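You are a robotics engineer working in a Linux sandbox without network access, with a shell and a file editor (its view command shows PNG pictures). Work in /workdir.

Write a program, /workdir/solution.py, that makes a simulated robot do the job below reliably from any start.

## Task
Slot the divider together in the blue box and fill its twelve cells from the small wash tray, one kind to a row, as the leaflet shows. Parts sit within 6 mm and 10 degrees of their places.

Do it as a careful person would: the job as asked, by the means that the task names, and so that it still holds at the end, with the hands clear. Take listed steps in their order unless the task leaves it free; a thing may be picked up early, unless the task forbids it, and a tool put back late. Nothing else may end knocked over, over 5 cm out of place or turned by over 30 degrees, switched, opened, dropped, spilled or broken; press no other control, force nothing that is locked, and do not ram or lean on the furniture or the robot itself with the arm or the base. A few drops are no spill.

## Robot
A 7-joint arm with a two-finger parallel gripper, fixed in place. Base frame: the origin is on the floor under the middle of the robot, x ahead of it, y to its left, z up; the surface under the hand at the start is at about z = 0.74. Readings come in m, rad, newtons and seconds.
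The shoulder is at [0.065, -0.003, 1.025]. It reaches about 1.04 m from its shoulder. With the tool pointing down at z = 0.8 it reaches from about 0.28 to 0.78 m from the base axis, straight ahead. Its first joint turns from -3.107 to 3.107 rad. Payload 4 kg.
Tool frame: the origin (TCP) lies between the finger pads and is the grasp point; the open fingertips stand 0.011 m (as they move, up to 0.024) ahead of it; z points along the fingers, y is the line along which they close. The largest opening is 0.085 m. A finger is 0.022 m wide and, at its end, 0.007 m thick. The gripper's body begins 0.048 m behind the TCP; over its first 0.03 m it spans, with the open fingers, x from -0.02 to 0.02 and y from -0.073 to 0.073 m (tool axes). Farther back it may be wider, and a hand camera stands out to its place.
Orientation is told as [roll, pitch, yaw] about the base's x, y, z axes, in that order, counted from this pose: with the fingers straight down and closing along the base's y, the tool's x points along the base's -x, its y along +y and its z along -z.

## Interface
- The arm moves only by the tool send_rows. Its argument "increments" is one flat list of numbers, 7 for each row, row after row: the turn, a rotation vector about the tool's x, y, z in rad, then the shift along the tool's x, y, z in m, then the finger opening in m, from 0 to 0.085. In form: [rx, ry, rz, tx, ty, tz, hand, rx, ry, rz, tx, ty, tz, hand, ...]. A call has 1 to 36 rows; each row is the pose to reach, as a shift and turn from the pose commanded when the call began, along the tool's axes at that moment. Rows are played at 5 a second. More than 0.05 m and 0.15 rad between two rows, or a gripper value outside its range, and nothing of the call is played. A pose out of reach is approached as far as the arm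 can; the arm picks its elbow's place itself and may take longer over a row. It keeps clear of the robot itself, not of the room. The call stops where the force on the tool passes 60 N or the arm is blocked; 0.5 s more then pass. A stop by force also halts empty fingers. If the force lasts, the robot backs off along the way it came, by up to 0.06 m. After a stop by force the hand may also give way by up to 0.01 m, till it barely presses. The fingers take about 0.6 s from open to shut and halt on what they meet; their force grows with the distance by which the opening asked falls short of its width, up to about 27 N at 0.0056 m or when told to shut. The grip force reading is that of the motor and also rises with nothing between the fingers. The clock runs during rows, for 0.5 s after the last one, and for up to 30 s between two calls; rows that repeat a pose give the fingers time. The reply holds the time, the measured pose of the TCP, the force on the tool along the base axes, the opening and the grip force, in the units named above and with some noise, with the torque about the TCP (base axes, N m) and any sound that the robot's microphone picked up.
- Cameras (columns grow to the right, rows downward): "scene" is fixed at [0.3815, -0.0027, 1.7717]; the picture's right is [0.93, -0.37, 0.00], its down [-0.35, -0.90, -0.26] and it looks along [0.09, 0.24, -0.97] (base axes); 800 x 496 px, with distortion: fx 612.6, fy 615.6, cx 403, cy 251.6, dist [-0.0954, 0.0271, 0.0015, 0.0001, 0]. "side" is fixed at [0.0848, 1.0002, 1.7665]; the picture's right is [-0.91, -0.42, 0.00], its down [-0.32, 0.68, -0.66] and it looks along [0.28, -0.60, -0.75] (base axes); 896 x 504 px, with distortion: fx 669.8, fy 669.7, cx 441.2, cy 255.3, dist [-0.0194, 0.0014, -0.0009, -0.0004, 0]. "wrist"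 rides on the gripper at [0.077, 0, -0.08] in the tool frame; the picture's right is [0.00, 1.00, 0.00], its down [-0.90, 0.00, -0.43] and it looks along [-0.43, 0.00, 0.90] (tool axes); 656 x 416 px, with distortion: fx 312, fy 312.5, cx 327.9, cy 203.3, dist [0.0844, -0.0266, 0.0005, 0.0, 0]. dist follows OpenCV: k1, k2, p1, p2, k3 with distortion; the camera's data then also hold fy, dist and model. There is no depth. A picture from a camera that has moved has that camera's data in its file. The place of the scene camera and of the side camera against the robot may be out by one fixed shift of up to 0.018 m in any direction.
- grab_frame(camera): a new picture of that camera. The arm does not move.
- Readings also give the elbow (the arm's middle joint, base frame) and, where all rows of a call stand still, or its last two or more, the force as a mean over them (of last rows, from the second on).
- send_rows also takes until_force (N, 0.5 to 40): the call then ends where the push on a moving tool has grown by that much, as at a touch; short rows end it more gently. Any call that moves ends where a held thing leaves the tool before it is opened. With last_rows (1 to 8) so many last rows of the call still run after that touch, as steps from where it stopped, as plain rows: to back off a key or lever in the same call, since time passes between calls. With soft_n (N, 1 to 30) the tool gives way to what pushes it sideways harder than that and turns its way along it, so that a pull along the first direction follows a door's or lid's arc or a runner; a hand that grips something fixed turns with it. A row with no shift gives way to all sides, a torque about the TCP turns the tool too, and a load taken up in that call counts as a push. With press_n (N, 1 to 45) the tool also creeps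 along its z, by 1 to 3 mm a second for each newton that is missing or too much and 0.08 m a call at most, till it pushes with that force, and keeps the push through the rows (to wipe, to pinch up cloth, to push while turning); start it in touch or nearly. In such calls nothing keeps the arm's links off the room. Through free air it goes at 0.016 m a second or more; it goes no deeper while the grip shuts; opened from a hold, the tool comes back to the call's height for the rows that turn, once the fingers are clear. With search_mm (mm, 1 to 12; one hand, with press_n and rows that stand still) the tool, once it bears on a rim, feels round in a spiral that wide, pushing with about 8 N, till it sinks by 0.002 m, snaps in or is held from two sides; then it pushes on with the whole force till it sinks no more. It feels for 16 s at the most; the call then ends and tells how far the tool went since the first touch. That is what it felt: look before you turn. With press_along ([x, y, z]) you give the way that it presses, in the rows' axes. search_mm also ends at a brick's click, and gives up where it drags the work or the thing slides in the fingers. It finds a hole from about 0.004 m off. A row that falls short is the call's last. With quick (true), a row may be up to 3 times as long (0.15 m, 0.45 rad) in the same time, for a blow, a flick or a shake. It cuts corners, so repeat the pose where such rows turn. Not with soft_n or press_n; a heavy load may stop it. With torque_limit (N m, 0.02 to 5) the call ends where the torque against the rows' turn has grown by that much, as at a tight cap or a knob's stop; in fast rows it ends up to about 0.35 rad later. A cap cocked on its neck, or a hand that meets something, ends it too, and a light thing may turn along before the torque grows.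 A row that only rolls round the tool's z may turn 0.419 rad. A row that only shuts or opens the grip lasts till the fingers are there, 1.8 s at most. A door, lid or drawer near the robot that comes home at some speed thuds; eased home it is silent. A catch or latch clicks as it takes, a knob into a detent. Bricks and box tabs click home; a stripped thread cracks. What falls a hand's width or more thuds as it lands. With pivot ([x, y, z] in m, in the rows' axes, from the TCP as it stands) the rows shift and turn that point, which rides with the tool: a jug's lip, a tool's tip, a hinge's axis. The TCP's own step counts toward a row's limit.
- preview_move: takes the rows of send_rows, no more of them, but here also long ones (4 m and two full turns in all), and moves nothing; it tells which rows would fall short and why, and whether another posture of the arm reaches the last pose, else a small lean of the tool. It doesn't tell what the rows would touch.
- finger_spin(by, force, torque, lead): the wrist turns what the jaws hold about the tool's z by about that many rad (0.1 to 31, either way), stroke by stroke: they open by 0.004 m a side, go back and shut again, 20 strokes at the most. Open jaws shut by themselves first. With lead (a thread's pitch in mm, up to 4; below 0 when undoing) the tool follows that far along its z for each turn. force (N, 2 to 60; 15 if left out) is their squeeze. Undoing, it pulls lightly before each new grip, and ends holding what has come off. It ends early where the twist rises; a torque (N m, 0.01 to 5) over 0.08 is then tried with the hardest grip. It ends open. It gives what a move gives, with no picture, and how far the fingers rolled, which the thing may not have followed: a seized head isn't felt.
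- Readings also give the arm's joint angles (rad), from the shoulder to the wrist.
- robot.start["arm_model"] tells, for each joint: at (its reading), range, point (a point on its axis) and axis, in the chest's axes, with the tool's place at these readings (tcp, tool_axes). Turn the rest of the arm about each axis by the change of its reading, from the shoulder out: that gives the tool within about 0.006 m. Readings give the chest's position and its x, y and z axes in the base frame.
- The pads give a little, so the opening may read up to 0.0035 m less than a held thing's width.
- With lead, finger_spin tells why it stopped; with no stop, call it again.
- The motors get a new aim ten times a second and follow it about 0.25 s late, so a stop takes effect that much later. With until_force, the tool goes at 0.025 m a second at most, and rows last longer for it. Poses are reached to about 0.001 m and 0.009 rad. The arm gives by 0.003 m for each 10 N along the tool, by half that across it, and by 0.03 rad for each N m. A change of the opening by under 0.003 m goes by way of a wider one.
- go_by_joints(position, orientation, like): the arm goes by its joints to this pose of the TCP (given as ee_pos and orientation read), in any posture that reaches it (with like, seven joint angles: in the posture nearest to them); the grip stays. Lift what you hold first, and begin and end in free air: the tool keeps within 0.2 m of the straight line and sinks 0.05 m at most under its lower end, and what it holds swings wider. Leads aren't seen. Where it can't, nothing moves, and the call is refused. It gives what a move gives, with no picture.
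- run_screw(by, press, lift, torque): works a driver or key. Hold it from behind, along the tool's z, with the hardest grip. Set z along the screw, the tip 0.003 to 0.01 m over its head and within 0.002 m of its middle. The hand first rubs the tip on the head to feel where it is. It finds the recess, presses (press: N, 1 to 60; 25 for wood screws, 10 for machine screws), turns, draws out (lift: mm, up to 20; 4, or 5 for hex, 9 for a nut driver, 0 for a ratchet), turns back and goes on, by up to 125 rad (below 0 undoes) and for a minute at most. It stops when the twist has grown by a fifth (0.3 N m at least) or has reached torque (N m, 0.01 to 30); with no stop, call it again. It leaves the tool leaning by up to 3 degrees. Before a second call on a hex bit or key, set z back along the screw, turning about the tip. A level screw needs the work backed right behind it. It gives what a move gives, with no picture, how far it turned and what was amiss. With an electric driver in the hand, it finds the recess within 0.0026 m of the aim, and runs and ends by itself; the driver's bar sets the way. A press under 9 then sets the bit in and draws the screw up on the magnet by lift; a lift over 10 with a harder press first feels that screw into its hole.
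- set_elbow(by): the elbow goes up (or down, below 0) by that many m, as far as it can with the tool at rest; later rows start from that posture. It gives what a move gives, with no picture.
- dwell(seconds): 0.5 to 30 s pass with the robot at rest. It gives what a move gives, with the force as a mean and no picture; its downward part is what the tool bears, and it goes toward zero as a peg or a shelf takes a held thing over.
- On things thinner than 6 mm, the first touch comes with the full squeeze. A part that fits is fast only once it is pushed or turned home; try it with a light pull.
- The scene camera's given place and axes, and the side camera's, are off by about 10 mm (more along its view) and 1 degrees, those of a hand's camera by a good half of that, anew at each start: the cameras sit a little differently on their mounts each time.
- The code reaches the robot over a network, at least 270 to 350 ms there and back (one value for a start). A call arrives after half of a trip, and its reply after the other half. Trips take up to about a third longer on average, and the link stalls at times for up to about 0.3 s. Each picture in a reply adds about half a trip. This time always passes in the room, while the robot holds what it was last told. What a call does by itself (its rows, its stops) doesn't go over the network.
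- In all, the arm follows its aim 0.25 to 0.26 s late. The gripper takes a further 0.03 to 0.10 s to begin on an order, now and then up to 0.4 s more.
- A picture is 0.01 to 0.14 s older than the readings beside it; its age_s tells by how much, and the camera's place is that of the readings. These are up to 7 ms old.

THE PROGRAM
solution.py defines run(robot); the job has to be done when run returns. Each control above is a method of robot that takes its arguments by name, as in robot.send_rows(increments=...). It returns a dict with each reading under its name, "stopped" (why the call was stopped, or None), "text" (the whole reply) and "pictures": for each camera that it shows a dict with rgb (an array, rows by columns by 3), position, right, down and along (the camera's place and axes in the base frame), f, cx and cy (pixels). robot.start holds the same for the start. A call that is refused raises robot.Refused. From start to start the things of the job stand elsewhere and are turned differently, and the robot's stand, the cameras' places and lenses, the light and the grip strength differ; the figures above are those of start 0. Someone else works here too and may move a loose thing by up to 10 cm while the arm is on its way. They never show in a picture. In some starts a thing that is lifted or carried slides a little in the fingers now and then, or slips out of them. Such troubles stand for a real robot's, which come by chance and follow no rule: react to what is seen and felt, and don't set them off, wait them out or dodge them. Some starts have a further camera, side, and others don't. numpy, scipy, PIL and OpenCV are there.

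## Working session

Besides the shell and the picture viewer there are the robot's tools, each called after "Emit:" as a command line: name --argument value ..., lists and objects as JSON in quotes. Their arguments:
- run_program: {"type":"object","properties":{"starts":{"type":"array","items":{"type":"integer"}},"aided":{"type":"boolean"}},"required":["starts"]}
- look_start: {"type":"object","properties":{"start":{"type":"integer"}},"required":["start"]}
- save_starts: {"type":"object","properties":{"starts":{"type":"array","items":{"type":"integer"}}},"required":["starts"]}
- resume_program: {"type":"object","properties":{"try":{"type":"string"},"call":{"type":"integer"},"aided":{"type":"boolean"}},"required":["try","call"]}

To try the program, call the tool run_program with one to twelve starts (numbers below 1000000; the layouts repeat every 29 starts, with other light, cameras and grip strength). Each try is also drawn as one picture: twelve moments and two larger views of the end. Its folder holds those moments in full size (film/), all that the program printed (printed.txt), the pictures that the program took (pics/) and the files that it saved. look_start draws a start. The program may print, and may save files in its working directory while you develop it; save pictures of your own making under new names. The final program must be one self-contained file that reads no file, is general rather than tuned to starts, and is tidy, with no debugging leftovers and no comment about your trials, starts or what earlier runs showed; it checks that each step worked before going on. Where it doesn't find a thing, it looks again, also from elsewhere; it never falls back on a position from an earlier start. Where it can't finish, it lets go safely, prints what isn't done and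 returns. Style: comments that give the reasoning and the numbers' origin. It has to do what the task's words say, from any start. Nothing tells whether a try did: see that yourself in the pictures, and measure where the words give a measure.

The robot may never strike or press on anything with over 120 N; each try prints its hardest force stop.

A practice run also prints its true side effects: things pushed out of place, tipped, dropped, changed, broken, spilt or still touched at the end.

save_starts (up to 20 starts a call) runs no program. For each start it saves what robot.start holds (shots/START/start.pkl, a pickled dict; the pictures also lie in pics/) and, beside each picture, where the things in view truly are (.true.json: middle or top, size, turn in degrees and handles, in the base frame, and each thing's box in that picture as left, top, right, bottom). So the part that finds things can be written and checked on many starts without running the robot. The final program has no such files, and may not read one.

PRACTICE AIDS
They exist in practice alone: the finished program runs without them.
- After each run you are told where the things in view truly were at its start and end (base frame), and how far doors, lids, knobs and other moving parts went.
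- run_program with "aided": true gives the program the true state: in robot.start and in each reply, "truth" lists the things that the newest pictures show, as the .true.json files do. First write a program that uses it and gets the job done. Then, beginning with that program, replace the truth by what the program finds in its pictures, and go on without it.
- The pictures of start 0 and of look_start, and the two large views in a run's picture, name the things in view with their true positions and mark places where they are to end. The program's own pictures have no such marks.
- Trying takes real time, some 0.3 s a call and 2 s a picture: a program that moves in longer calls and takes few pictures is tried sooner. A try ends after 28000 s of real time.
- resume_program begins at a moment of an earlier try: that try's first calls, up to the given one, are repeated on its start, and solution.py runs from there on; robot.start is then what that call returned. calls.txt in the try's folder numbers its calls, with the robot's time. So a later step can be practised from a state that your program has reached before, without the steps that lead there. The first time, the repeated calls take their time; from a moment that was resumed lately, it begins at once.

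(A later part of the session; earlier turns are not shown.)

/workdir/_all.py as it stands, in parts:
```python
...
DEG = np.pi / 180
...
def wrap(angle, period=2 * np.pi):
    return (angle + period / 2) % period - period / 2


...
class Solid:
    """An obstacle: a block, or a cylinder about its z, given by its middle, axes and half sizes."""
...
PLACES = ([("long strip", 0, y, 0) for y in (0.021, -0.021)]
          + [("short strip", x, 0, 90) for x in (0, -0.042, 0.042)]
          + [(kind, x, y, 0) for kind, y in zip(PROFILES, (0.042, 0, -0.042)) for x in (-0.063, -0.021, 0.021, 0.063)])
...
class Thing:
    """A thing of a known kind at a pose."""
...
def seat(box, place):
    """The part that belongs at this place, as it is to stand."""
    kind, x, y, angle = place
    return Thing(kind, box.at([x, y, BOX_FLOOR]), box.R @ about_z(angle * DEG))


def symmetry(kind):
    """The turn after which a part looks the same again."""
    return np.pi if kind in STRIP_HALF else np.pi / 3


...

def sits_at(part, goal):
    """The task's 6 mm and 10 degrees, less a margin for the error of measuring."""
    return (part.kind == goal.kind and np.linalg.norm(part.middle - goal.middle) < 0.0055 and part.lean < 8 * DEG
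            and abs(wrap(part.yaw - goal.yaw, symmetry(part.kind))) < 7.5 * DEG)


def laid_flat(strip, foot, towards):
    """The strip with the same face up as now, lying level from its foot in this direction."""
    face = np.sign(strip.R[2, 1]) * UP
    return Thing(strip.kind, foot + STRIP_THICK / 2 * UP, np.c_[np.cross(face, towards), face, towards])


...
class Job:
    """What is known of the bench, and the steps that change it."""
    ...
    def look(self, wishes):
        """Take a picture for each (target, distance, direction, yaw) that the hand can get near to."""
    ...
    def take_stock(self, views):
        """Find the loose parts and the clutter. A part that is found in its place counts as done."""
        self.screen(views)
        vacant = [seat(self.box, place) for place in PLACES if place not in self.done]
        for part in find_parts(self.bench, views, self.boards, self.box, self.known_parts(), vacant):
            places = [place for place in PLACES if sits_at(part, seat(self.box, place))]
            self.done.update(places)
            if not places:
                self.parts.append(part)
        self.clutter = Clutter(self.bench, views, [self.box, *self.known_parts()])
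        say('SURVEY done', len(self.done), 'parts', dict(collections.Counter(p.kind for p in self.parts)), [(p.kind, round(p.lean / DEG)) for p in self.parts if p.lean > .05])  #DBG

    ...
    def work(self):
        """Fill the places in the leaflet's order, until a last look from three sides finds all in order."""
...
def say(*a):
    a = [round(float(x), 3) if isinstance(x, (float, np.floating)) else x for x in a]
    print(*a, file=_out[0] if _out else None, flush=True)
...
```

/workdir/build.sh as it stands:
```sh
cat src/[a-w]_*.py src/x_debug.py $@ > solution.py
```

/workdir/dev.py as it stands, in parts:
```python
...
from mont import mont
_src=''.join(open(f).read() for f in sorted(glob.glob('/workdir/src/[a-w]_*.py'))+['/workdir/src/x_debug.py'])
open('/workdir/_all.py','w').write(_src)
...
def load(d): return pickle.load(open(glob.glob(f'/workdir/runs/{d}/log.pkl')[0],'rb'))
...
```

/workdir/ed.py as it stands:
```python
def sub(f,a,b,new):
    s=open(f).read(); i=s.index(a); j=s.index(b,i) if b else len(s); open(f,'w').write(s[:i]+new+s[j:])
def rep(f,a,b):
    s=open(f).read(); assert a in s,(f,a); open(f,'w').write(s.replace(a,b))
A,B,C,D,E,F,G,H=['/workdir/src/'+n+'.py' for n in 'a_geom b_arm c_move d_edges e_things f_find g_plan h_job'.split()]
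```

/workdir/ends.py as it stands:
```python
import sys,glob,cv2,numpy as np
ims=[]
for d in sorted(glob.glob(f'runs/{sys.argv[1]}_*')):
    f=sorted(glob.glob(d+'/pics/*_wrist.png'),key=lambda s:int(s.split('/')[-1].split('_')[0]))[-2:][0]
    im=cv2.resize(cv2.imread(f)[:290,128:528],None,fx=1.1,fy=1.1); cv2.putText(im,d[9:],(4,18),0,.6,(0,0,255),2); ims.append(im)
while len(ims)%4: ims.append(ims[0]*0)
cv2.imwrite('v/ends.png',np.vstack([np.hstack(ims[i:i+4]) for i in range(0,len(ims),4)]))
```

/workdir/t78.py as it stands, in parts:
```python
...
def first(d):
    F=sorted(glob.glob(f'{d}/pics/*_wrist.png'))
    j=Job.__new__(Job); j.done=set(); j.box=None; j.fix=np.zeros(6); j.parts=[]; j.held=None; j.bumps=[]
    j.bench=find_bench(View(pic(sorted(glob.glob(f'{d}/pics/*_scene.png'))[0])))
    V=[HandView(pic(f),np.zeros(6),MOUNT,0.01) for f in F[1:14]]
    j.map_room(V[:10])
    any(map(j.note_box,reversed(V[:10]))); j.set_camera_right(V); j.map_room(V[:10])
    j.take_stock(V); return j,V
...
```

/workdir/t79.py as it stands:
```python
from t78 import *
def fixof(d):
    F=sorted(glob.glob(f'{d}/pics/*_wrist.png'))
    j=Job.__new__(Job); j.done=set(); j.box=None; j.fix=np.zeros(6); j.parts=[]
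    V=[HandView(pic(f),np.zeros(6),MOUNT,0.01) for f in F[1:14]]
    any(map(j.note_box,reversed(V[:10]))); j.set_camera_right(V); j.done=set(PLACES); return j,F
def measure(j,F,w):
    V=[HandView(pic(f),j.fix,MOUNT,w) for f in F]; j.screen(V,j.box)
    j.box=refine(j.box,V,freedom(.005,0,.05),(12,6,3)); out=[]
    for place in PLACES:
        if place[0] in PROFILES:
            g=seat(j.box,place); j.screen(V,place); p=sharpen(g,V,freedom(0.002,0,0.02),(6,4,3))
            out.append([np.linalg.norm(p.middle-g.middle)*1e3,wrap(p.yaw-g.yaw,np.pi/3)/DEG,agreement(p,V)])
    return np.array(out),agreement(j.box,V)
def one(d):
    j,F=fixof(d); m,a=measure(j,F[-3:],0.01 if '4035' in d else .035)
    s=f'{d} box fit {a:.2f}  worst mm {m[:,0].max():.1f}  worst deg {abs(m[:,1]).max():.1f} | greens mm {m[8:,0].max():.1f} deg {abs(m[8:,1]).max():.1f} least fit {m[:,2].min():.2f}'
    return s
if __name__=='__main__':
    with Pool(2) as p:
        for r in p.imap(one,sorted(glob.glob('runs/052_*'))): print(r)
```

View /workdir/v/ends.png

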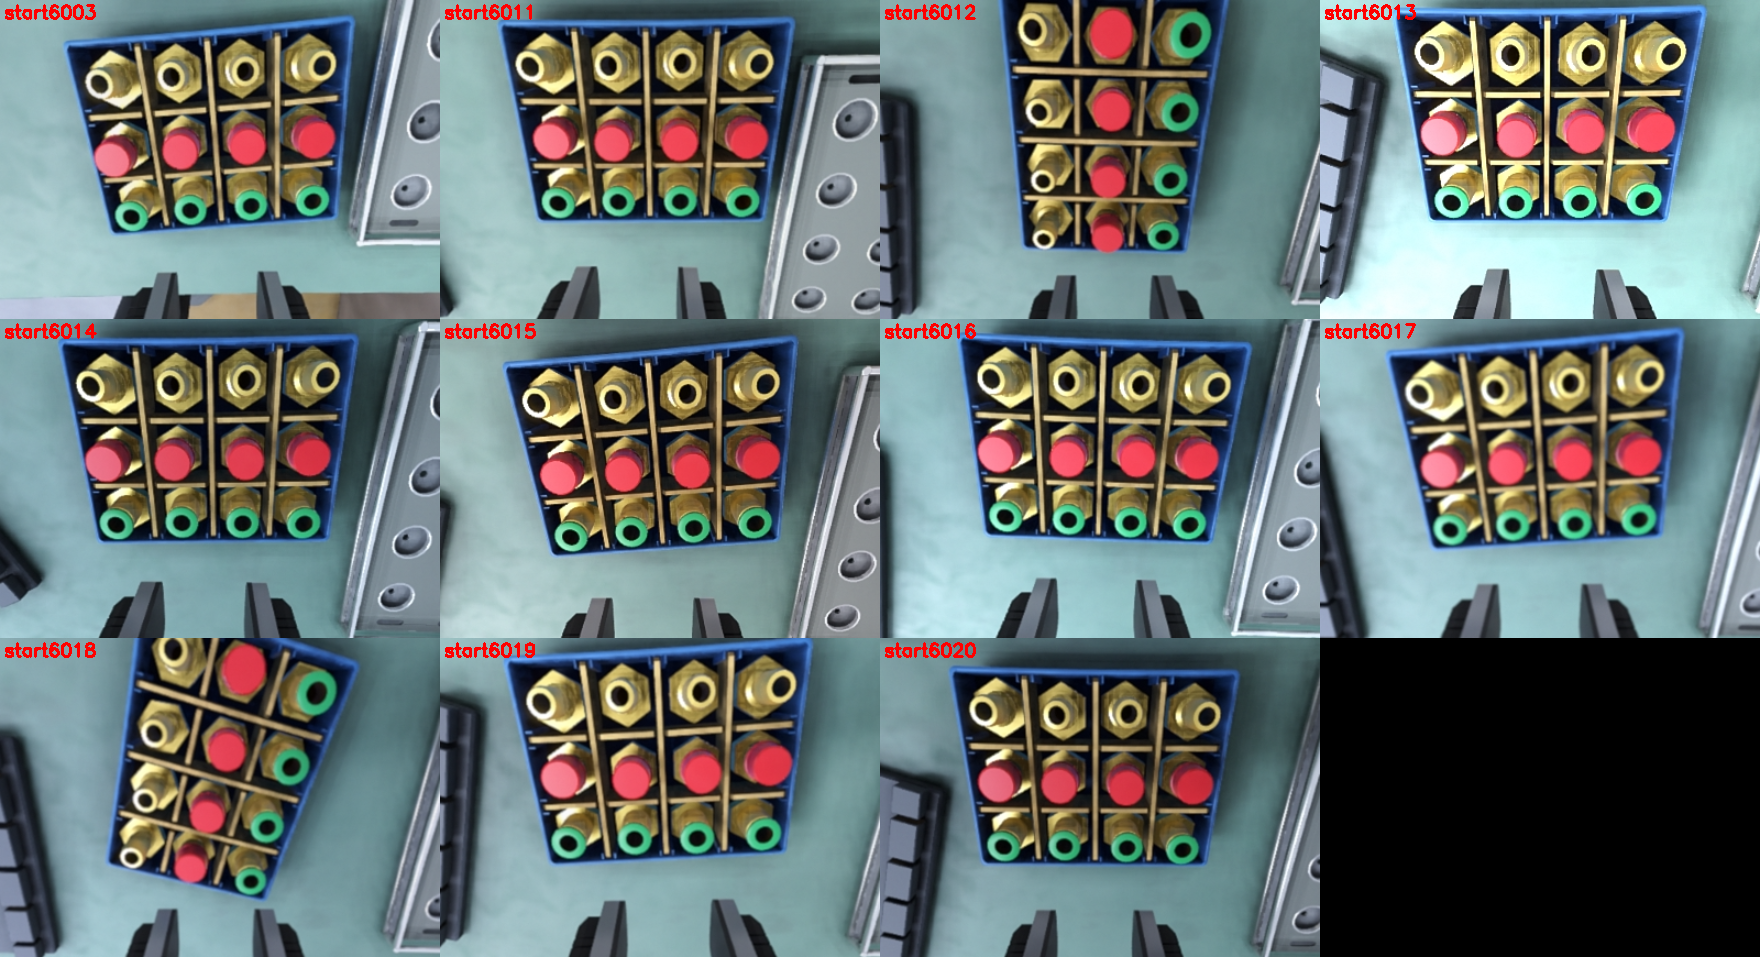

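Emit:
run_program --starts '[6021,6022,6023,6024,6025,6026,6027,6028,6029]'

```text
start 6021: the program ran to its end; ended at 1087 s after 522 calls; force stops 0; side effects: none; picture: runs/053_start6021/film.png
truly, at the start (base frame, m): blue divider box middle [0.53, 0.274, 0.763], turned -147.0 degrees; long divider strip middle [0.364, 0.481, 0.771], turned -48.0 degrees; long divider strip middle [0.336, 0.456, 0.771], turned -48.0 degrees; short divider strip middle [0.308, 0.43, 0.771], turned -48.0 degrees; short divider strip middle [0.28, 0.405, 0.771], turned -48.0 degrees; short divider strip middle [0.252, 0.379, 0.771], turned -48.0 degrees; brass hose tail middle [0.754, -0.009, 0.77], turned -162.0 degrees; brass hose tail middle [0.351, 0.265, 0.77], turned 87.0 degrees; brass hose tail middle [0.7, 0.086, 0.776], turned 141.0 degrees; brass hose tail middle [0.342, 0.178, 0.77], turned -165.0 degrees; red capped nipple middle [0.405, 0.144, 0.769], turned -38.0 degrees; red capped nipple middle [0.7, 0.163, 0.775], turned 150.0 degrees; red capped nipple middle [0.77, 0.072, 0.769], turned 13.0 degrees; red capped nipple middle [0.465, 0.102, 0.769], turned 52.0 degrees; green collared coupling middle [0.895, 0.173, 0.768], turned 125.0 degrees; green collared coupling middle [0.8, 0.213, 0.768], turned -101.0 degrees
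truly, at the end (base frame, m): blue divider box middle [0.529, 0.273, 0.763], turned -147.0 degrees; long divider strip middle [0.54, 0.256, 0.765], turned -147.0 degrees; long divider strip middle [0.518, 0.291, 0.765], turned -147.0 degrees; short divider strip middle [0.565, 0.296, 0.765], turned 123.0 degrees; short divider strip middle [0.528, 0.274, 0.765], turned 123.0 degrees; short divider strip middle [0.493, 0.251, 0.765], turned 123.0 degrees; brass hose tail middle [0.571, 0.248, 0.776], turned 152.0 degrees; brass hose tail middle [0.534, 0.225, 0.776], turned 91.0 degrees; brass hose tail middle [0.604, 0.273, 0.776], turned 152.0 degrees; brass hose tail middle [0.498, 0.204, 0.776], turned -148.0 degrees; red capped nipple middle [0.546, 0.284, 0.775], turned -28.0 degrees; red capped nipple middle [0.475, 0.238, 0.775], turned 147.0 degrees; red capped nipple middle [0.583, 0.307, 0.775], turned 32.0 degrees; red capped nipple middle [0.511, 0.261, 0.775], turned 95.0 degrees; green collared coupling middle [0.454, 0.274, 0.774], turned 93.0 degrees; green collared coupling middle [0.49, 0.297, 0.774], turned -28.0 degrees
a hose tail slipped from the fingers; looking again
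the fingers missed a green coupling; looking again
a green coupling slipped from the fingers; looking again
The divider and all twelve fittings were seen in their places.

start 6022: the program ran to its end; ended at 982 s after 485 calls; force stops 0; side effects: none; picture: runs/053_start6022/film.png
truly, at the start (base frame, m): blue divider box middle [0.598, 0.396, 0.763], turned -43.0 degrees; long divider strip middle [0.439, 0.608, 0.771], turned -35.0 degrees; long divider strip middle [0.417, 0.577, 0.771], turned -35.0 degrees; short divider strip middle [0.395, 0.546, 0.771], turned -35.0 degrees; short divider strip middle [0.374, 0.515, 0.771], turned -35.0 degrees; short divider strip middle [0.352, 0.483, 0.771], turned -35.0 degrees; brass hose tail middle [0.507, 0.186, 0.77], turned -59.0 degrees; brass hose tail middle [0.656, 0.195, 0.776], turned 157.0 degrees; brass hose tail middle [0.576, 0.219, 0.77], turned 131.0 degrees; brass hose tail middle [0.506, 0.27, 0.77], turned 62.0 degrees; red capped nipple middle [0.649, 0.024, 0.769], turned -1.0 degrees; red capped nipple middle [0.91, 0.327, 0.769], turned 65.0 degrees; red capped nipple middle [0.722, 0.343, 0.769], turned -169.0 degrees; red capped nipple middle [0.863, 0.103, 0.769], turned 92.0 degrees; green collared coupling middle [0.732, 0.012, 0.768], turned -55.0 degrees; green collared coupling middle [0.733, 0.272, 0.774], turned 160.0 degrees
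truly, at the end (base frame, m): blue divider box middle [0.597, 0.393, 0.763], turned -43.0 degrees; long divider strip middle [0.611, 0.408, 0.765], turned -43.0 degrees; long divider strip middle [0.583, 0.378, 0.765], turned 137.0 degrees; short divider strip middle [0.627, 0.364, 0.765], turned -133.0 degrees; short divider strip middle [0.597, 0.393, 0.765], turned -133.0 degrees; short divider strip middle [0.566, 0.422, 0.765], turned -133.0 degrees; brass hose tail middle [0.61, 0.438, 0.776], turned -43.0 degrees; brass hose tail middle [0.579, 0.467, 0.776], turned -163.0 degrees; brass hose tail middle [0.672, 0.381, 0.776], turned 137.0 degrees; brass hose tail middle [0.641, 0.409, 0.776], turned 75.0 degrees; red capped nipple middle [0.581, 0.406, 0.775], turned 17.0 degrees; red capped nipple middle [0.643, 0.35, 0.775], turned 76.0 degrees; red capped nipple middle [0.612, 0.379, 0.775], turned -162.0 degrees; red capped nipple middle [0.551, 0.436, 0.775], turned 77.0 degrees; green collared coupling middle [0.523, 0.404, 0.774], turned -163.0 degrees; green collared coupling middle [0.615, 0.319, 0.774], turned 136.0 degrees
a long strip wedges in the box; looking again
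The divider and all twelve fittings were seen in their places.

start 6023: the program ran to its end; ended at 849 s after 431 calls; force stops 0; side effects: none; picture: runs/053_start6023/film.png
truly, at the start (base frame, m): blue divider box middle [0.534, 0.386, 0.763], turned -50.0 degrees; long divider strip middle [0.399, 0.562, 0.771], turned -31.0 degrees; long divider strip middle [0.38, 0.53, 0.771], turned -31.0 degrees; short divider strip middle [0.36, 0.497, 0.771], turned -31.0 degrees; short divider strip middle [0.341, 0.464, 0.771], turned -31.0 degrees; short divider strip middle [0.322, 0.432, 0.771], turned -31.0 degrees; brass hose tail middle [0.801, 0.305, 0.77], turned -134.0 degrees; brass hose tail middle [0.33, 0.304, 0.77], turned 66.0 degrees; brass hose tail middle [0.777, 0.097, 0.77], turned 101.0 degrees; brass hose tail middle [0.444, 0.319, 0.77], turned -173.0 degrees; red capped nipple middle [0.497, 0.123, 0.769], turned -58.0 degrees; red capped nipple middle [0.7, 0.233, 0.775], turned 150.0 degrees; red capped nipple middle [0.875, 0.227, 0.769], turned 102.0 degrees; red capped nipple middle [0.543, 0.075, 0.769], turned 108.0 degrees; green collared coupling middle [0.58, 0.041, 0.768], turned -42.0 degrees; green collared coupling middle [0.4, 0.228, 0.768], turned -144.0 degrees
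truly, at the end (base frame, m): blue divider box middle [0.534, 0.386, 0.763], turned -49.0 degrees; long divider strip middle [0.55, 0.4, 0.765], turned 131.0 degrees; long divider strip middle [0.518, 0.372, 0.765], turned -49.0 degrees; short divider strip middle [0.561, 0.354, 0.765], turned 41.0 degrees; short divider strip middle [0.506, 0.417, 0.765], turned 41.0 degrees; short divider strip middle [0.533, 0.387, 0.765], turned 41.0 degrees; brass hose tail middle [0.525, 0.461, 0.776], turned -110.0 degrees; brass hose tail middle [0.579, 0.398, 0.776], turned 10.0 degrees; brass hose tail middle [0.607, 0.368, 0.776], turned -110.0 degrees; brass hose tail middle [0.552, 0.429, 0.776], turned -170.0 degrees; red capped nipple middle [0.547, 0.369, 0.775], turned -50.0 degrees; red capped nipple middle [0.574, 0.339, 0.775], turned 130.0 degrees; red capped nipple middle [0.493, 0.434, 0.775], turned 71.0 degrees; red capped nipple middle [0.52, 0.402, 0.775], turned -175.0 degrees; green collared coupling middle [0.462, 0.407, 0.774], turned -49.0 degrees; green collared coupling middle [0.516, 0.344, 0.774], turned -110.0 degrees
The divider and all twelve fittings were seen in their places.

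start 6024: the program ran to its end; ended at 1015 s after 503 calls; force stops 0; side effects: none; picture: runs/053_start6024/film.png
truly, at the start (base frame, m): blue divider box middle [0.432, 0.483, 0.763], turned 150.0 degrees; long divider strip middle [0.326, 0.649, 0.771], turned -68.0 degrees; long divider strip middle [0.291, 0.635, 0.771], turned -68.0 degrees; short divider strip middle [0.256, 0.621, 0.771], turned -68.0 degrees; short divider strip middle [0.22, 0.607, 0.771], turned -68.0 degrees; short divider strip middle [0.185, 0.593, 0.771], turned -68.0 degrees; brass hose tail middle [0.359, 0.348, 0.77], turned 38.0 degrees; brass hose tail middle [0.317, 0.388, 0.77], turned -51.0 degrees; brass hose tail middle [0.665, 0.263, 0.776], turned 141.0 degrees; brass hose tail middle [0.686, 0.2, 0.77], turned 137.0 degrees; red capped nipple middle [0.424, 0.24, 0.769], turned 44.0 degrees; red capped nipple middle [0.828, 0.318, 0.769], turned -173.0 degrees; red capped nipple middle [0.481, 0.208, 0.769], turned -46.0 degrees; red capped nipple middle [0.778, 0.386, 0.769], turned 162.0 degrees; green collared coupling middle [0.745, 0.173, 0.768], turned -135.0 degrees; green collared coupling middle [0.627, 0.378, 0.774], turned 160.0 degrees
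truly, at the end (base frame, m): blue divider box middle [0.432, 0.483, 0.763], turned 150.0 degrees; long divider strip middle [0.443, 0.501, 0.765], turned 149.0 degrees; long divider strip middle [0.422, 0.465, 0.765], turned 150.0 degrees; short divider strip middle [0.468, 0.462, 0.765], turned -120.0 degrees; short divider strip middle [0.433, 0.483, 0.765], turned -120.0 degrees; short divider strip middle [0.396, 0.504, 0.765], turned -120.0 degrees; brass hose tail middle [0.472, 0.509, 0.776], turned 29.0 degrees; brass hose tail middle [0.437, 0.528, 0.776], turned -31.0 degrees; brass hose tail middle [0.507, 0.486, 0.776], turned 150.0 degrees; brass hose tail middle [0.4, 0.551, 0.776], turned -148.0 degrees; red capped nipple middle [0.415, 0.492, 0.775], turned 89.0 degrees; red capped nipple middle [0.378, 0.517, 0.775], turned 151.0 degrees; red capped nipple middle [0.449, 0.472, 0.775], turned -31.0 degrees; red capped nipple middle [0.487, 0.451, 0.775], turned 150.0 degrees; green collared coupling middle [0.358, 0.478, 0.774], turned -91.0 degrees; green collared coupling middle [0.465, 0.414, 0.774], turned 150.0 degrees
a green coupling slipped from the fingers; looking again
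the fingers missed a green coupling; looking again
The divider and all twelve fittings were seen in their places.

start 6025: the program ran to its end; ended at 863 s after 436 calls; force stops 0; side effects: none; picture: runs/053_start6025/film.png
truly, at the start (base frame, m): blue divider box middle [0.36, 0.373, 0.763], turned -37.0 degrees; long divider strip middle [0.301, 0.595, 0.771], turned -44.0 degrees; long divider strip middle [0.275, 0.568, 0.771], turned -44.0 degrees; short divider strip middle [0.248, 0.54, 0.771], turned -44.0 degrees; short divider strip middle [0.222, 0.513, 0.771], turned -44.0 degrees; short divider strip middle [0.195, 0.486, 0.771], turned -44.0 degrees; brass hose tail middle [0.771, 0.156, 0.77], turned 25.0 degrees; brass hose tail middle [0.47, 0.256, 0.77], turned 105.0 degrees; brass hose tail middle [0.509, 0.321, 0.77], turned 173.0 degrees; brass hose tail middle [0.469, 0.476, 0.77], turned 31.0 degrees; red capped nipple middle [0.701, 0.088, 0.769], turned -28.0 degrees; red capped nipple middle [0.779, 0.425, 0.769], turned -114.0 degrees; red capped nipple middle [0.581, 0.365, 0.769], turned 141.0 degrees; red capped nipple middle [0.518, 0.415, 0.769], turned -34.0 degrees; green collared coupling middle [0.607, 0.015, 0.768], turned -76.0 degrees; green collared coupling middle [0.323, 0.258, 0.768], turned -125.0 degrees
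truly, at the end (base frame, m): blue divider box middle [0.357, 0.372, 0.763], turned -37.0 degrees; long divider strip middle [0.369, 0.388, 0.765], turned 143.0 degrees; long divider strip middle [0.344, 0.355, 0.765], turned 143.0 degrees; short divider strip middle [0.39, 0.346, 0.765], turned -127.0 degrees; short divider strip middle [0.323, 0.397, 0.765], turned -127.0 degrees; short divider strip middle [0.356, 0.372, 0.765], turned -127.0 degrees; brass hose tail middle [0.33, 0.441, 0.776], turned -96.0 degrees; brass hose tail middle [0.364, 0.418, 0.776], turned 144.0 degrees; brass hose tail middle [0.398, 0.392, 0.776], turned -157.0 degrees; brass hose tail middle [0.433, 0.368, 0.776], turned 22.0 degrees; red capped nipple middle [0.304, 0.409, 0.775], turned -158.0 degrees; red capped nipple middle [0.406, 0.335, 0.775], turned 142.0 degrees; red capped nipple middle [0.373, 0.357, 0.775], turned -156.0 degrees; red capped nipple middle [0.34, 0.384, 0.775], turned 27.0 degrees; green collared coupling middle [0.381, 0.301, 0.774], turned 144.0 degrees; green collared coupling middle [0.315, 0.352, 0.774], turned -97.0 degrees
The divider and all twelve fittings were seen in their places.

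start 6026: the program ran to its end; ended at 1646 s after 778 calls; force stops 0; side effects: none; picture: runs/053_start6026/film.png
truly, at the start (base frame, m): blue divider box middle [0.544, 0.385, 0.763], turned -50.0 degrees; long divider strip middle [0.354, 0.548, 0.771], turned -44.0 degrees; long divider strip middle [0.328, 0.521, 0.771], turned -44.0 degrees; short divider strip middle [0.302, 0.493, 0.771], turned -44.0 degrees; short divider strip middle [0.275, 0.465, 0.771], turned -44.0 degrees; short divider strip middle [0.249, 0.438, 0.771], turned -44.0 degrees; brass hose tail middle [0.78, 0.081, 0.77], turned 50.0 degrees; brass hose tail middle [0.372, 0.401, 0.77], turned -153.0 degrees; brass hose tail middle [0.424, 0.271, 0.77], turned -47.0 degrees; brass hose tail middle [0.703, 0.036, 0.77], turned 16.0 degrees; red capped nipple middle [0.656, -0.046, 0.769], turned 160.0 degrees; red capped nipple middle [0.81, 0.151, 0.769], turned -135.0 degrees; red capped nipple middle [0.324, 0.365, 0.769], turned 179.0 degrees; red capped nipple middle [0.532, 0.061, 0.769], turned -116.0 degrees; green collared coupling middle [0.501, 0.116, 0.768], turned -22.0 degrees; green collared coupling middle [0.83, 0.318, 0.768], turned -62.0 degrees
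truly, at the end (base frame, m): blue divider box middle [0.542, 0.387, 0.763], turned -50.0 degrees; long divider strip middle [0.559, 0.401, 0.765], turned 130.0 degrees; long divider strip middle [0.527, 0.373, 0.765], turned 130.0 degrees; short divider strip middle [0.569, 0.355, 0.765], turned -140.0 degrees; short divider strip middle [0.516, 0.419, 0.765], turned -140.0 degrees; short divider strip middle [0.542, 0.387, 0.765], turned -140.0 degrees; brass hose tail middle [0.534, 0.461, 0.776], turned 70.0 degrees; brass hose tail middle [0.588, 0.399, 0.776], turned -171.0 degrees; brass hose tail middle [0.56, 0.429, 0.776], turned -50.0 degrees; brass hose tail middle [0.616, 0.367, 0.776], turned -169.0 degrees; red capped nipple middle [0.583, 0.34, 0.775], turned -46.0 degrees; red capped nipple middle [0.503, 0.436, 0.775], turned -111.0 degrees; red capped nipple middle [0.528, 0.403, 0.775], turned -169.0 degrees; red capped nipple middle [0.554, 0.371, 0.775], turned -51.0 degrees; green collared coupling middle [0.497, 0.376, 0.774], turned 10.0 degrees; green collared coupling middle [0.47, 0.407, 0.774], turned -169.0 degrees
a red nipple does not go in; looking again
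a red nipple slipped from the fingers; looking again
a red nipple slipped from the fingers; looking again
the fingers missed a red nipple; looking again
a green coupling slipped from the fingers; looking again
The divider and all twelve fittings were seen in their places.

start 6027: the program ran to its end; ended at 912 s after 450 calls; force stops 0; side effects: none; picture: runs/053_start6027/film.png
truly, at the start (base frame, m): blue divider box middle [0.526, 0.374, 0.763], turned -39.0 degrees; long divider strip middle [0.392, 0.554, 0.771], turned -36.0 degrees; long divider strip middle [0.37, 0.523, 0.771], turned -36.0 degrees; short divider strip middle [0.348, 0.492, 0.771], turned -36.0 degrees; short divider strip middle [0.325, 0.461, 0.771], turned -36.0 degrees; short divider strip middle [0.303, 0.431, 0.771], turned -36.0 degrees; brass hose tail middle [0.612, -0.007, 0.77], turned 135.0 degrees; brass hose tail middle [0.436, 0.218, 0.77], turned -25.0 degrees; brass hose tail middle [0.874, 0.174, 0.77], turned 9.0 degrees; brass hose tail middle [0.384, 0.335, 0.77], turned 116.0 degrees; red capped nipple middle [0.544, 0.051, 0.769], turned 46.0 degrees; red capped nipple middle [0.503, 0.239, 0.769], turned -52.0 degrees; red capped nipple middle [0.659, 0.198, 0.775], turned 146.0 degrees; red capped nipple middle [0.823, 0.331, 0.769], turned 22.0 degrees; green collared coupling middle [0.502, 0.099, 0.768], turned -57.0 degrees; green collared coupling middle [0.697, 0.236, 0.774], turned 160.0 degrees
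truly, at the end (base frame, m): blue divider box middle [0.525, 0.373, 0.763], turned -39.0 degrees; long divider strip middle [0.538, 0.389, 0.765], turned 141.0 degrees; long divider strip middle [0.512, 0.356, 0.765], turned 141.0 degrees; short divider strip middle [0.557, 0.346, 0.765], turned -129.0 degrees; short divider strip middle [0.525, 0.372, 0.765], turned -129.0 degrees; short divider strip middle [0.492, 0.399, 0.765], turned -129.0 degrees; brass hose tail middle [0.568, 0.392, 0.776], turned -160.0 degrees; brass hose tail middle [0.535, 0.418, 0.776], turned 21.0 degrees; brass hose tail middle [0.503, 0.444, 0.776], turned 81.0 degrees; brass hose tail middle [0.601, 0.366, 0.776], turned 81.0 degrees; red capped nipple middle [0.541, 0.359, 0.775], turned 82.0 degrees; red capped nipple middle [0.508, 0.385, 0.775], turned -39.0 degrees; red capped nipple middle [0.574, 0.335, 0.775], turned 143.0 degrees; red capped nipple middle [0.477, 0.411, 0.775], turned -99.0 degrees; green collared coupling middle [0.483, 0.353, 0.774], turned -39.0 degrees; green collared coupling middle [0.516, 0.327, 0.774], turned -158.0 degrees
the fingers missed a green coupling; looking again
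The divider and all twelve fittings were seen in their places.

start 6028: the program ran to its end; ended at 1123 s after 565 calls; force stops 0; side effects: none; picture: runs/053_start6028/film.png
truly, at the start (base frame, m): blue divider box middle [0.404, 0.427, 0.763], turned -41.0 degrees; long divider strip middle [0.244, 0.573, 0.771], turned -73.0 degrees; long divider strip middle [0.208, 0.561, 0.771], turned -73.0 degrees; short divider strip middle [0.171, 0.55, 0.771], turned -73.0 degrees; short divider strip middle [0.135, 0.538, 0.771], turned -73.0 degrees; short divider strip middle [0.099, 0.527, 0.771], turned -73.0 degrees; brass hose tail middle [0.36, 0.245, 0.77], turned -158.0 degrees; brass hose tail middle [0.183, 0.355, 0.77], turned -126.0 degrees; brass hose tail middle [0.76, 0.254, 0.77], turned -63.0 degrees; brass hose tail middle [0.555, 0.036, 0.77], turned 136.0 degrees; red capped nipple middle [0.23, 0.387, 0.769], turned -110.0 degrees; red capped nipple middle [0.556, 0.229, 0.775], turned 52.0 degrees; red capped nipple middle [0.448, 0.287, 0.769], turned 118.0 degrees; red capped nipple middle [0.694, 0.267, 0.769], turned 59.0 degrees; green collared coupling middle [0.666, 0.152, 0.768], turned 18.0 degrees; green collared coupling middle [0.383, 0.159, 0.768], turned 108.0 degrees
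truly, at the end (base frame, m): blue divider box middle [0.404, 0.427, 0.763], turned -41.0 degrees; long divider strip middle [0.418, 0.443, 0.765], turned -41.0 degrees; long divider strip middle [0.39, 0.412, 0.765], turned -40.0 degrees; short divider strip middle [0.372, 0.455, 0.765], turned -131.0 degrees; short divider strip middle [0.436, 0.4, 0.765], turned -131.0 degrees; short divider strip middle [0.404, 0.428, 0.765], turned -131.0 degrees; brass hose tail middle [0.477, 0.418, 0.776], turned -101.0 degrees; brass hose tail middle [0.448, 0.445, 0.776], turned -100.0 degrees; brass hose tail middle [0.416, 0.472, 0.776], turned 20.0 degrees; brass hose tail middle [0.383, 0.501, 0.776], turned -161.0 degrees; red capped nipple middle [0.388, 0.44, 0.775], turned -100.0 degrees; red capped nipple middle [0.453, 0.386, 0.775], turned 140.0 degrees; red capped nipple middle [0.419, 0.413, 0.775], turned 139.0 degrees; red capped nipple middle [0.353, 0.469, 0.775], turned -101.0 degrees; green collared coupling middle [0.426, 0.357, 0.774], turned -101.0 degrees; green collared coupling middle [0.361, 0.409, 0.774], turned 139.0 degrees
a short strip slipped from the fingers; looking again
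a hose tail slipped from the fingers; looking again
the fingers missed a red nipple; looking again
The divider and all twelve fittings were seen in their places.

start 6029: the program ran to its end; ended at 2270 s after 1076 calls; force stops 0; side effects: none; picture: runs/053_start6029/film.png
truly, at the start (base frame, m): blue divider box middle [0.446, 0.458, 0.763], turned -51.0 degrees; long divider strip middle [0.25, 0.606, 0.771], turned -32.0 degrees; long divider strip middle [0.229, 0.574, 0.771], turned -32.0 degrees; short divider strip middle [0.209, 0.541, 0.771], turned -32.0 degrees; short divider strip middle [0.189, 0.509, 0.771], turned -32.0 degrees; short divider strip middle [0.168, 0.477, 0.771], turned -32.0 degrees; brass hose tail middle [0.358, 0.267, 0.77], turned -169.0 degrees; brass hose tail middle [0.295, 0.424, 0.77], turned -25.0 degrees; brass hose tail middle [0.708, 0.168, 0.77], turned -134.0 degrees; brass hose tail middle [0.446, 0.17, 0.77], turned -93.0 degrees; red capped nipple middle [0.372, 0.37, 0.769], turned 56.0 degrees; red capped nipple middle [0.77, 0.216, 0.769], turned 79.0 degrees; red capped nipple middle [0.568, 0.06, 0.769], turned -46.0 degrees; red capped nipple middle [0.668, 0.266, 0.775], turned 147.0 degrees; green collared coupling middle [0.778, 0.333, 0.768], turned -95.0 degrees; green collared coupling middle [0.676, 0.112, 0.768], turned 177.0 degrees
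truly, at the end (base frame, m): blue divider box middle [0.448, 0.459, 0.763], turned -51.0 degrees; long divider strip middle [0.464, 0.472, 0.765], turned -52.0 degrees; long divider strip middle [0.431, 0.446, 0.765], turned -52.0 degrees; short divider strip middle [0.421, 0.492, 0.765], turned -141.0 degrees; short divider strip middle [0.447, 0.459, 0.765], turned -141.0 degrees; short divider strip middle [0.473, 0.426, 0.765], turned -141.0 degrees; brass hose tail middle [0.493, 0.468, 0.776], turned -171.0 degrees; brass hose tail middle [0.442, 0.535, 0.776], turned 8.0 degrees; brass hose tail middle [0.52, 0.436, 0.776], turned 128.0 degrees; brass hose tail middle [0.467, 0.502, 0.776], turned -112.0 degrees; red capped nipple middle [0.434, 0.475, 0.775], turned 69.0 degrees; red capped nipple middle [0.484, 0.414, 0.775], turned -112.0 degrees; red capped nipple middle [0.458, 0.445, 0.775], turned -170.0 degrees; red capped nipple middle [0.408, 0.507, 0.775], turned -172.0 degrees; green collared coupling middle [0.456, 0.385, 0.774], turned -50.0 degrees; green collared coupling middle [0.376, 0.482, 0.774], turned -171.0 degrees
a hose tail slipped from the fingers; looking again
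a hose tail slipped from the fingers; looking again
the arm fell short of a pose; looking again
a hose tail slipped from the fingers; looking again
a red nipple slipped from the fingers; looking again
a part does not sit as it should; looking again
a part does not sit as it should; looking again
a part does not sit as it should; looking again
a part does not sit as it should; looking again
a part does not sit as it should; looking again
a part does not sit as it should; looking again
a part does not sit as it should; looking again
a part does not sit as it should; looking again
a part does not sit as it should; looking again
a part does not sit as it should; looking again
a part does not sit as it should; looking again
a part does not sit as it should; looking again
a part does not sit as it should; looking again
Cannot go on: no headway is being made
Not in place: 1 x red nipple
```

```bash
cd /workdir && python ends.py 053; sed -i 's/runs\/0[0-9][0-9]_\*/runs\/053_*/' t79.py; ./py t79.py; cat > t102.py <<'E'
from t79 import *
d='runs/053_start6029'
j,F=fixof(d)
for k in (0,16,32,48):
    m,a=measure(j,F[len(F)-3-k:len(F)-k],.01); print(k,a); print(m[4:8].T)
E
./py t102.py
```

```text
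runs/053_start6021 box fit 0.98  worst mm 2.2  worst deg 6.0 | greens mm 1.2 deg 1.4 least fit 0.67
runs/053_start6022 box fit 0.97  worst mm 1.5  worst deg 1.8 | greens mm 1.0 deg 1.8 least fit 0.67
runs/053_start6023 box fit 0.86  worst mm 3.0  worst deg 5.1 | greens mm 1.2 deg 2.9 least fit 0.63
runs/053_start6024 box fit 0.97  worst mm 2.2  worst deg 3.3 | greens mm 1.8 deg 3.2 least fit 0.67
runs/053_start6025 box fit 0.98  worst mm 2.6  worst deg 3.1 | greens mm 1.4 deg 2.0 least fit 0.64
runs/053_start6026 box fit 0.98  worst mm 2.2  worst deg 3.2 | greens mm 0.7 deg 1.8 least fit 0.71
runs/053_start6027 box fit 0.98  worst mm 2.2  worst deg 2.8 | greens mm 2.2 deg 2.8 least fit 0.77
runs/053_start6028 box fit 0.96  worst mm 2.6  worst deg 2.6 | greens mm 2.6 deg 2.6 least fit 0.71
runs/053_start6029 box fit 0.92  worst mm 6.1  worst deg 23.4 | greens mm 2.1 deg 12.3 least fit 0.73
0 0.9206349206349206
[[ 2.27  1.61  5.3   6.11]
 [ 5.77  8.44 22.78 23.4 ]
 [ 0.84  0.86  0.8   0.97]]
16 0.7720364741641338
[[  2.13   1.55   4.98   5.97]
 [-28.75   2.37   0.41  -0.6 ]
 [  0.65   0.84   0.9    0.88]]
32 0.8192090395480226
[[  1.91   1.56   5.61   5.92]
 [ 26.97 -26.67   1.32  -4.66]
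 [  0.67   0.72   0.86   0.81]]
48 0.9497041420118343
[[ 1.64  1.    4.58  5.68]
 [28.52 27.89 -0.35 -3.84]
 [ 0.71  0.66  0.82  0.88]]
```

View /workdir/v/ends.png

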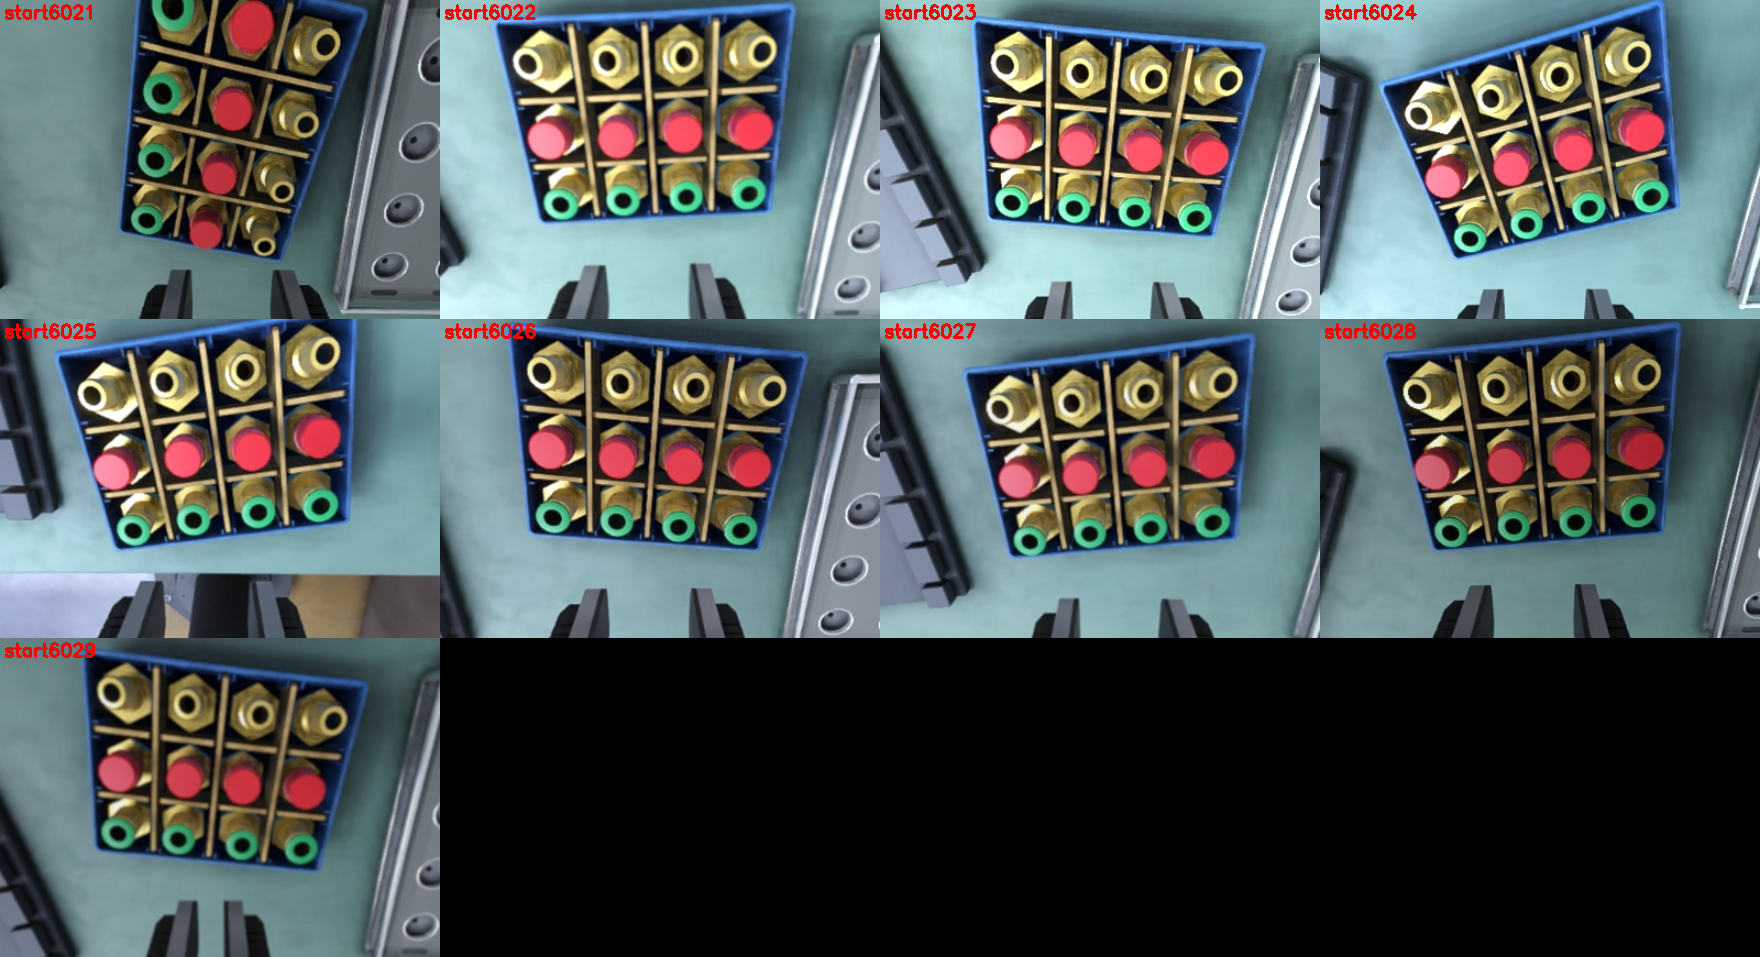

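```bash
cd /workdir && cat > e10.py <<'E'
from ed import *
import glob
f=[f for f in glob.glob('/workdir/src/[a-w]_*.py') if 'def sits_at' in open(f).read()][0]
sub(f,'def sits_at','def laid_flat','''def sits_at(part, goal, share=1.0):
    """Is the part within this share of the task's 6 mm and 10 degrees, less a margin for the error of measuring?"""
    errors = np.linalg.norm(part.middle - goal.middle), part.lean, abs(wrap(part.yaw - goal.yaw, symmetry(part.kind)))
    return part.kind == goal.kind and max(np.divide(errors, [0.0055, 8 * DEG, 7.5 * DEG])) < share


''')
rep(H,'''        """Find the loose parts and the clutter. A part that is found in its place counts as done."""
''','''        """Find the loose parts and the clutter. A part that is found well within its place counts as done.

        One near the limit counts as loose and is placed anew, or the verdict would change from look to look.
        """
''')
rep(H,"if sits_at(part, seat(self.box, place))]","if sits_at(part, seat(self.box, place), 0.7)]")
E
./py e10.py; grep -n sits_at src/*.py; cat src/x_res.py; cat src/x_debug.py | head -70; for s in 051_start6010 053_start6022; do sed -n 28,110p runs/$s/calls.txt | awk '{printf "%s:%s%s ",$1,$2,substr($4,1,1)}'; echo; echo; done
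```

```text
src/d_edges.py:135:def sits_at(part, goal, share=1.0):
src/h_job.py:200:            places = [place for place in PLACES if sits_at(part, seat(self.box, place), 0.7)]
src/h_job.py:256:        return agreement(part, views) > 0.35 and sits_at(part, goal)

def resumed(robot, run, k):
    import glob
    D = pickle.load(open(glob.glob(f'/workdir/runs/{run}/log.pkl')[0], 'rb')); r = D['log'][k]; T = lambda t: t and Thing(*t)
    j = Job(robot)
    j.bench, j.box, j.boards, j.parts, j.done, j.fix = T(r['bench']), T(r['box']), [T(b) for b in r['boards']], [T(p) for p in r['parts']], set(r['done']), r['fix']
    S = [i for i in range(k + 1) if D['log'][i]['tag'] in ('survey', 'box')][-10:]
    j.clutter = Clutter(j.bench, [HandView(D['log'][i]['pictures']['wrist'], j.fix, CAMERA_AT, D['log'][i]['reading']['gripper_width']) for i in S], [j.box,*j.known_parts()])
    return j
def truth_of(job, name):
    return [(np.round(np.array(t['centre']) * 1e3, 1), t['tilt']) for t in job.arm.reply.get('truth', []) if name in t['name'] and t['tilt'] > 3]


import pickle, time, traceback
np.set_printoptions(precision=2, suppress=True, linewidth=220)
_log = []; _out = []
def say(*a):
    a = [round(float(x), 3) if isinstance(x, (float, np.floating)) else x for x in a]
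    print(*a, file=_out[0] if _out else None, flush=True)
def _pack(t): return t and (t.kind, t.p.copy(), t.R.copy())
def record(job, pic):
    pic = dict(pic); S = [f.name for f in traceback.extract_stack()]
    tag = ('refind' if 'find_box_again' in S else ('hover' if job.held else 'done') if 'track_box' in S else 'inspect' if 'inspect' in S else
           ('strip' if 'look_at' in S else 'above') if 'reach_for' in S else 'box' if 'look_round' in S else 'survey')
    _log.append(dict(pictures={'wrist': pic}, tag=tag or '', reading=job.arm.reply, fix=job.fix, bench=_pack(job.bench), box=_pack(job.box), held=_pack(job.held),
                     boards=[_pack(b) for b in job.boards], parts=[_pack(p) for p in job.parts], done=set(job.done)))
    say('   pic', len(_log) - 1, tag)
def against(job, p):
    T = job.arm.reply.get('truth')
    if not T: return ''
    c = p.at([0, 0, .023 if p.kind == 'box' else .019 if 'strip' in p.kind else PROFILES[p.kind][-1][2] / 2])
    t = min((t for t in T if p.kind.split()[0] in t['name']), key=lambda t: np.linalg.norm(t['centre'] - c), default=None)
    if t is None or np.linalg.norm(t['centre'] - c) > .03: return 'T?'
    return f"T{((c - t['centre']) * 1e3).round(1)} {wrap(p.yaw - t['yaw'] * DEG, np.pi / 3 if p.kind in PROFILES else np.pi) / DEG:.1f} tilt {t['tilt']}"
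def final(job):
    T = job.arm.reply.get('truth')
    if not T: return
    N = {'long divider strip':'long strip','short divider strip':'short strip','brass hose tail':'hose tail','red capped nipple':'red nipple','green collared coupling':'green coupling'}
    b = [t for t in T if 'box' in t['name']][0]; y = job.box.yaw + wrap(b['yaw'] * DEG - job.box.yaw, np.pi)
    box = Thing('box', [*b['centre'][:2], BENCH_Z], about_z(y)); E = []
    for t in T:
        if t['name'] in N:
            g = min((seat(box, p) for p in PLACES if p[0] == N[t['name']]), key=lambda g: np.linalg.norm(g.p[:2] - t['centre'][:2]))
            E.append([np.linalg.norm(g.p - [*t['centre'][:2], t['foot_top_z'][0]]) * 1e3, abs(wrap(g.yaw - t['yaw'] * DEG, symmetry(g.kind))) / DEG, t['tilt']])
    say('FINAL', len(E), 'worst mm/yaw/tilt', np.max(E, 0))
_run = run
def run(robot):
    _out[:] = [open('out.txt', 'w')]; _log.clear(); t0 = time.process_time()
    try: _run(robot)
    except Exception: say('CRASH', traceback.format_exc()); raise
    finally:
        say('cpu', time.process_time() - t0)
        pickle.dump(dict(log=_log, start=robot.start), open('log.pkl', 'wb'))
28:47.7g 29:54.0s 30:55.0s 31:57.1s 32:57.5g 33:61.4s 34:61.7g 35:65.7s 36:67.5s 37:67.8g 38:81.0s 39:81.3g 40:83.2s 41:83.5g 42:85.4s 43:86.8s 44:89.4s 45:90.4s 46:91.4s 47:93.2s 48:95.2s 49:96.8s 50:102.9s 51:103.2g 52:104.9s 53:106.5s 54:108.7s 55:109.7s 56:110.7s 57:113.8s 58:115.6s 59:117.2s 60:118.7s 61:124.8s 62:126.4s 63:129.6s 64:132.2s 65:133.8s 66:135.6s 67:137.4s 68:139.1s 69:140.7s 70:146.9s 71:147.2g 72:151.0s 73:151.3g 74:153.8s 75:154.2g 76:156.9s 77:157.2g 78:161.1s 79:162.5s 80:162.8g 81:165.4s 82:165.7g 83:168.1s 84:168.4g 85:170.8s 86:171.1g 87:173.6s 88:174.0g 89:175.6s 90:175.9g 91:180.7s 92:181.0g 93:184.2s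 94:184.5g 95:187.8s 96:188.1g 97:201.4s 98:201.8g 99:203.7s 100:204.0g 101:205.9s 102:207.3s 103:209.9s 104:210.9s 105:211.9s 106:213.7s 107:215.7s 108:217.3s 109:223.4s 110:223.7g 

28:55.6s 29:57.3s 30:57.7g 31:61.8s 32:62.2g 33:66.2s 34:66.7g 35:80.3s 36:81.4s 37:81.7g 38:83.8s 39:84.2g 40:86.1s 41:87.6s 42:90.3s 43:91.5s 44:93.6s 45:95.7s 46:97.3s 47:103.7s 48:104.1g 49:106.1s 50:107.8s 51:110.0s 52:111.2s 53:112.2s 54:118.1s 55:119.8s 56:121.7s 57:123.4s 58:125.1s 59:125.5g 60:132.6s 61:133.0g 62:134.5s 63:134.8g 64:136.9s 65:138.3s 66:141.0s 67:142.9s 68:145.0s 69:146.6s 70:149.3s 71:149.6g 72:151.3s 73:153.0s 74:155.2s 75:156.3s 76:157.4s 77:159.4s 78:161.1s 79:162.9s 80:164.6s 81:166.8s 82:168.5s 83:170.2s 84:171.7s 85:174.2s 86:175.9s 87:178.9s 88:180.0s 89:181.2s 90:183.5s 91:185.2s 92:186.9s 93:188.8s 94:190.5s 95:192.2s 96:199.0s 97:199.3g 98:203.2s 99:203.6g 100:206.1s 101:206.4g 102:209.3s 103:209.7g 104:213.4s 105:214.8s 106:215.2g 107:217.9s 108:218.2g 109:220.9s 110:221.9s 
```

```bash
cd /workdir && cat src/x_5819.py; cat > t103.py <<'E'
from t79 import *
d='runs/053_start6029'
with contextlib.redirect_stdout(io.StringIO()): j,V=first(d)
P=lambda t:(t.kind,t.p,t.R)
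pickle.dump(dict(bench=P(j.bench),box=P(j.box),boards=[P(b) for b in j.boards],fix=j.fix),open('v/6029.pkl','wb')); print(j.box.p,j.box.yaw/DEG)
E
./py t103.py; tail -5 runs/053_start6029/calls.txt
```

```text
def _run(robot):
    fix, T = pickle.load(open('/workdir/v/5819.pkl', 'rb'))
    j = Job(robot); j.fix = fix; j.bench, j.box, *j.boards = [Thing(*t) for t in T]; j.done = set(PLACES[:12])
    class C: rims = bulk = Solid(np.array([9., 9, 9]), np.eye(3), [.01, .01, .01])
    j.clutter = C
    step0 = j.step
    class Stop(Exception): pass
    def step(kind):
        if kind != 'red nipple': raise Stop
        step0(kind)
    j.step = step
    with contextlib.suppress(Stop, Trouble): j.work()
    say("RESULT", len(j.done))
[0.45 0.46 0.74] -51.13000409657274
1072 2255.7 s send_rows
1073 2256.0 s grab_frame
1074 2263.6 s send_rows
1075 2268.5 s send_rows
1076 2269.6 s send_rows
```

```bash
cd /workdir && cat > src/x_6029.py <<'E'


def _run(robot):
    D = pickle.load(open('/workdir/v/6029.pkl', 'rb'))
    j = Job(robot); j.fix = D['fix']; j.bench, j.box = Thing(*D['bench']), Thing(*D['box']); j.boards = [Thing(*t) for t in D['boards']]; j.done = set(PLACES)
    class C: rims = bulk = Solid(np.array([9., 9, 9]), np.eye(3), [.01, .01, .01])
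    j.clutter = C
    with contextlib.suppress(Trouble): j.work()
    say("RESULT", len(j.done))
E
sh build.sh src/x_6029.py; python -c "import solution"
```

```text
(no output)
```

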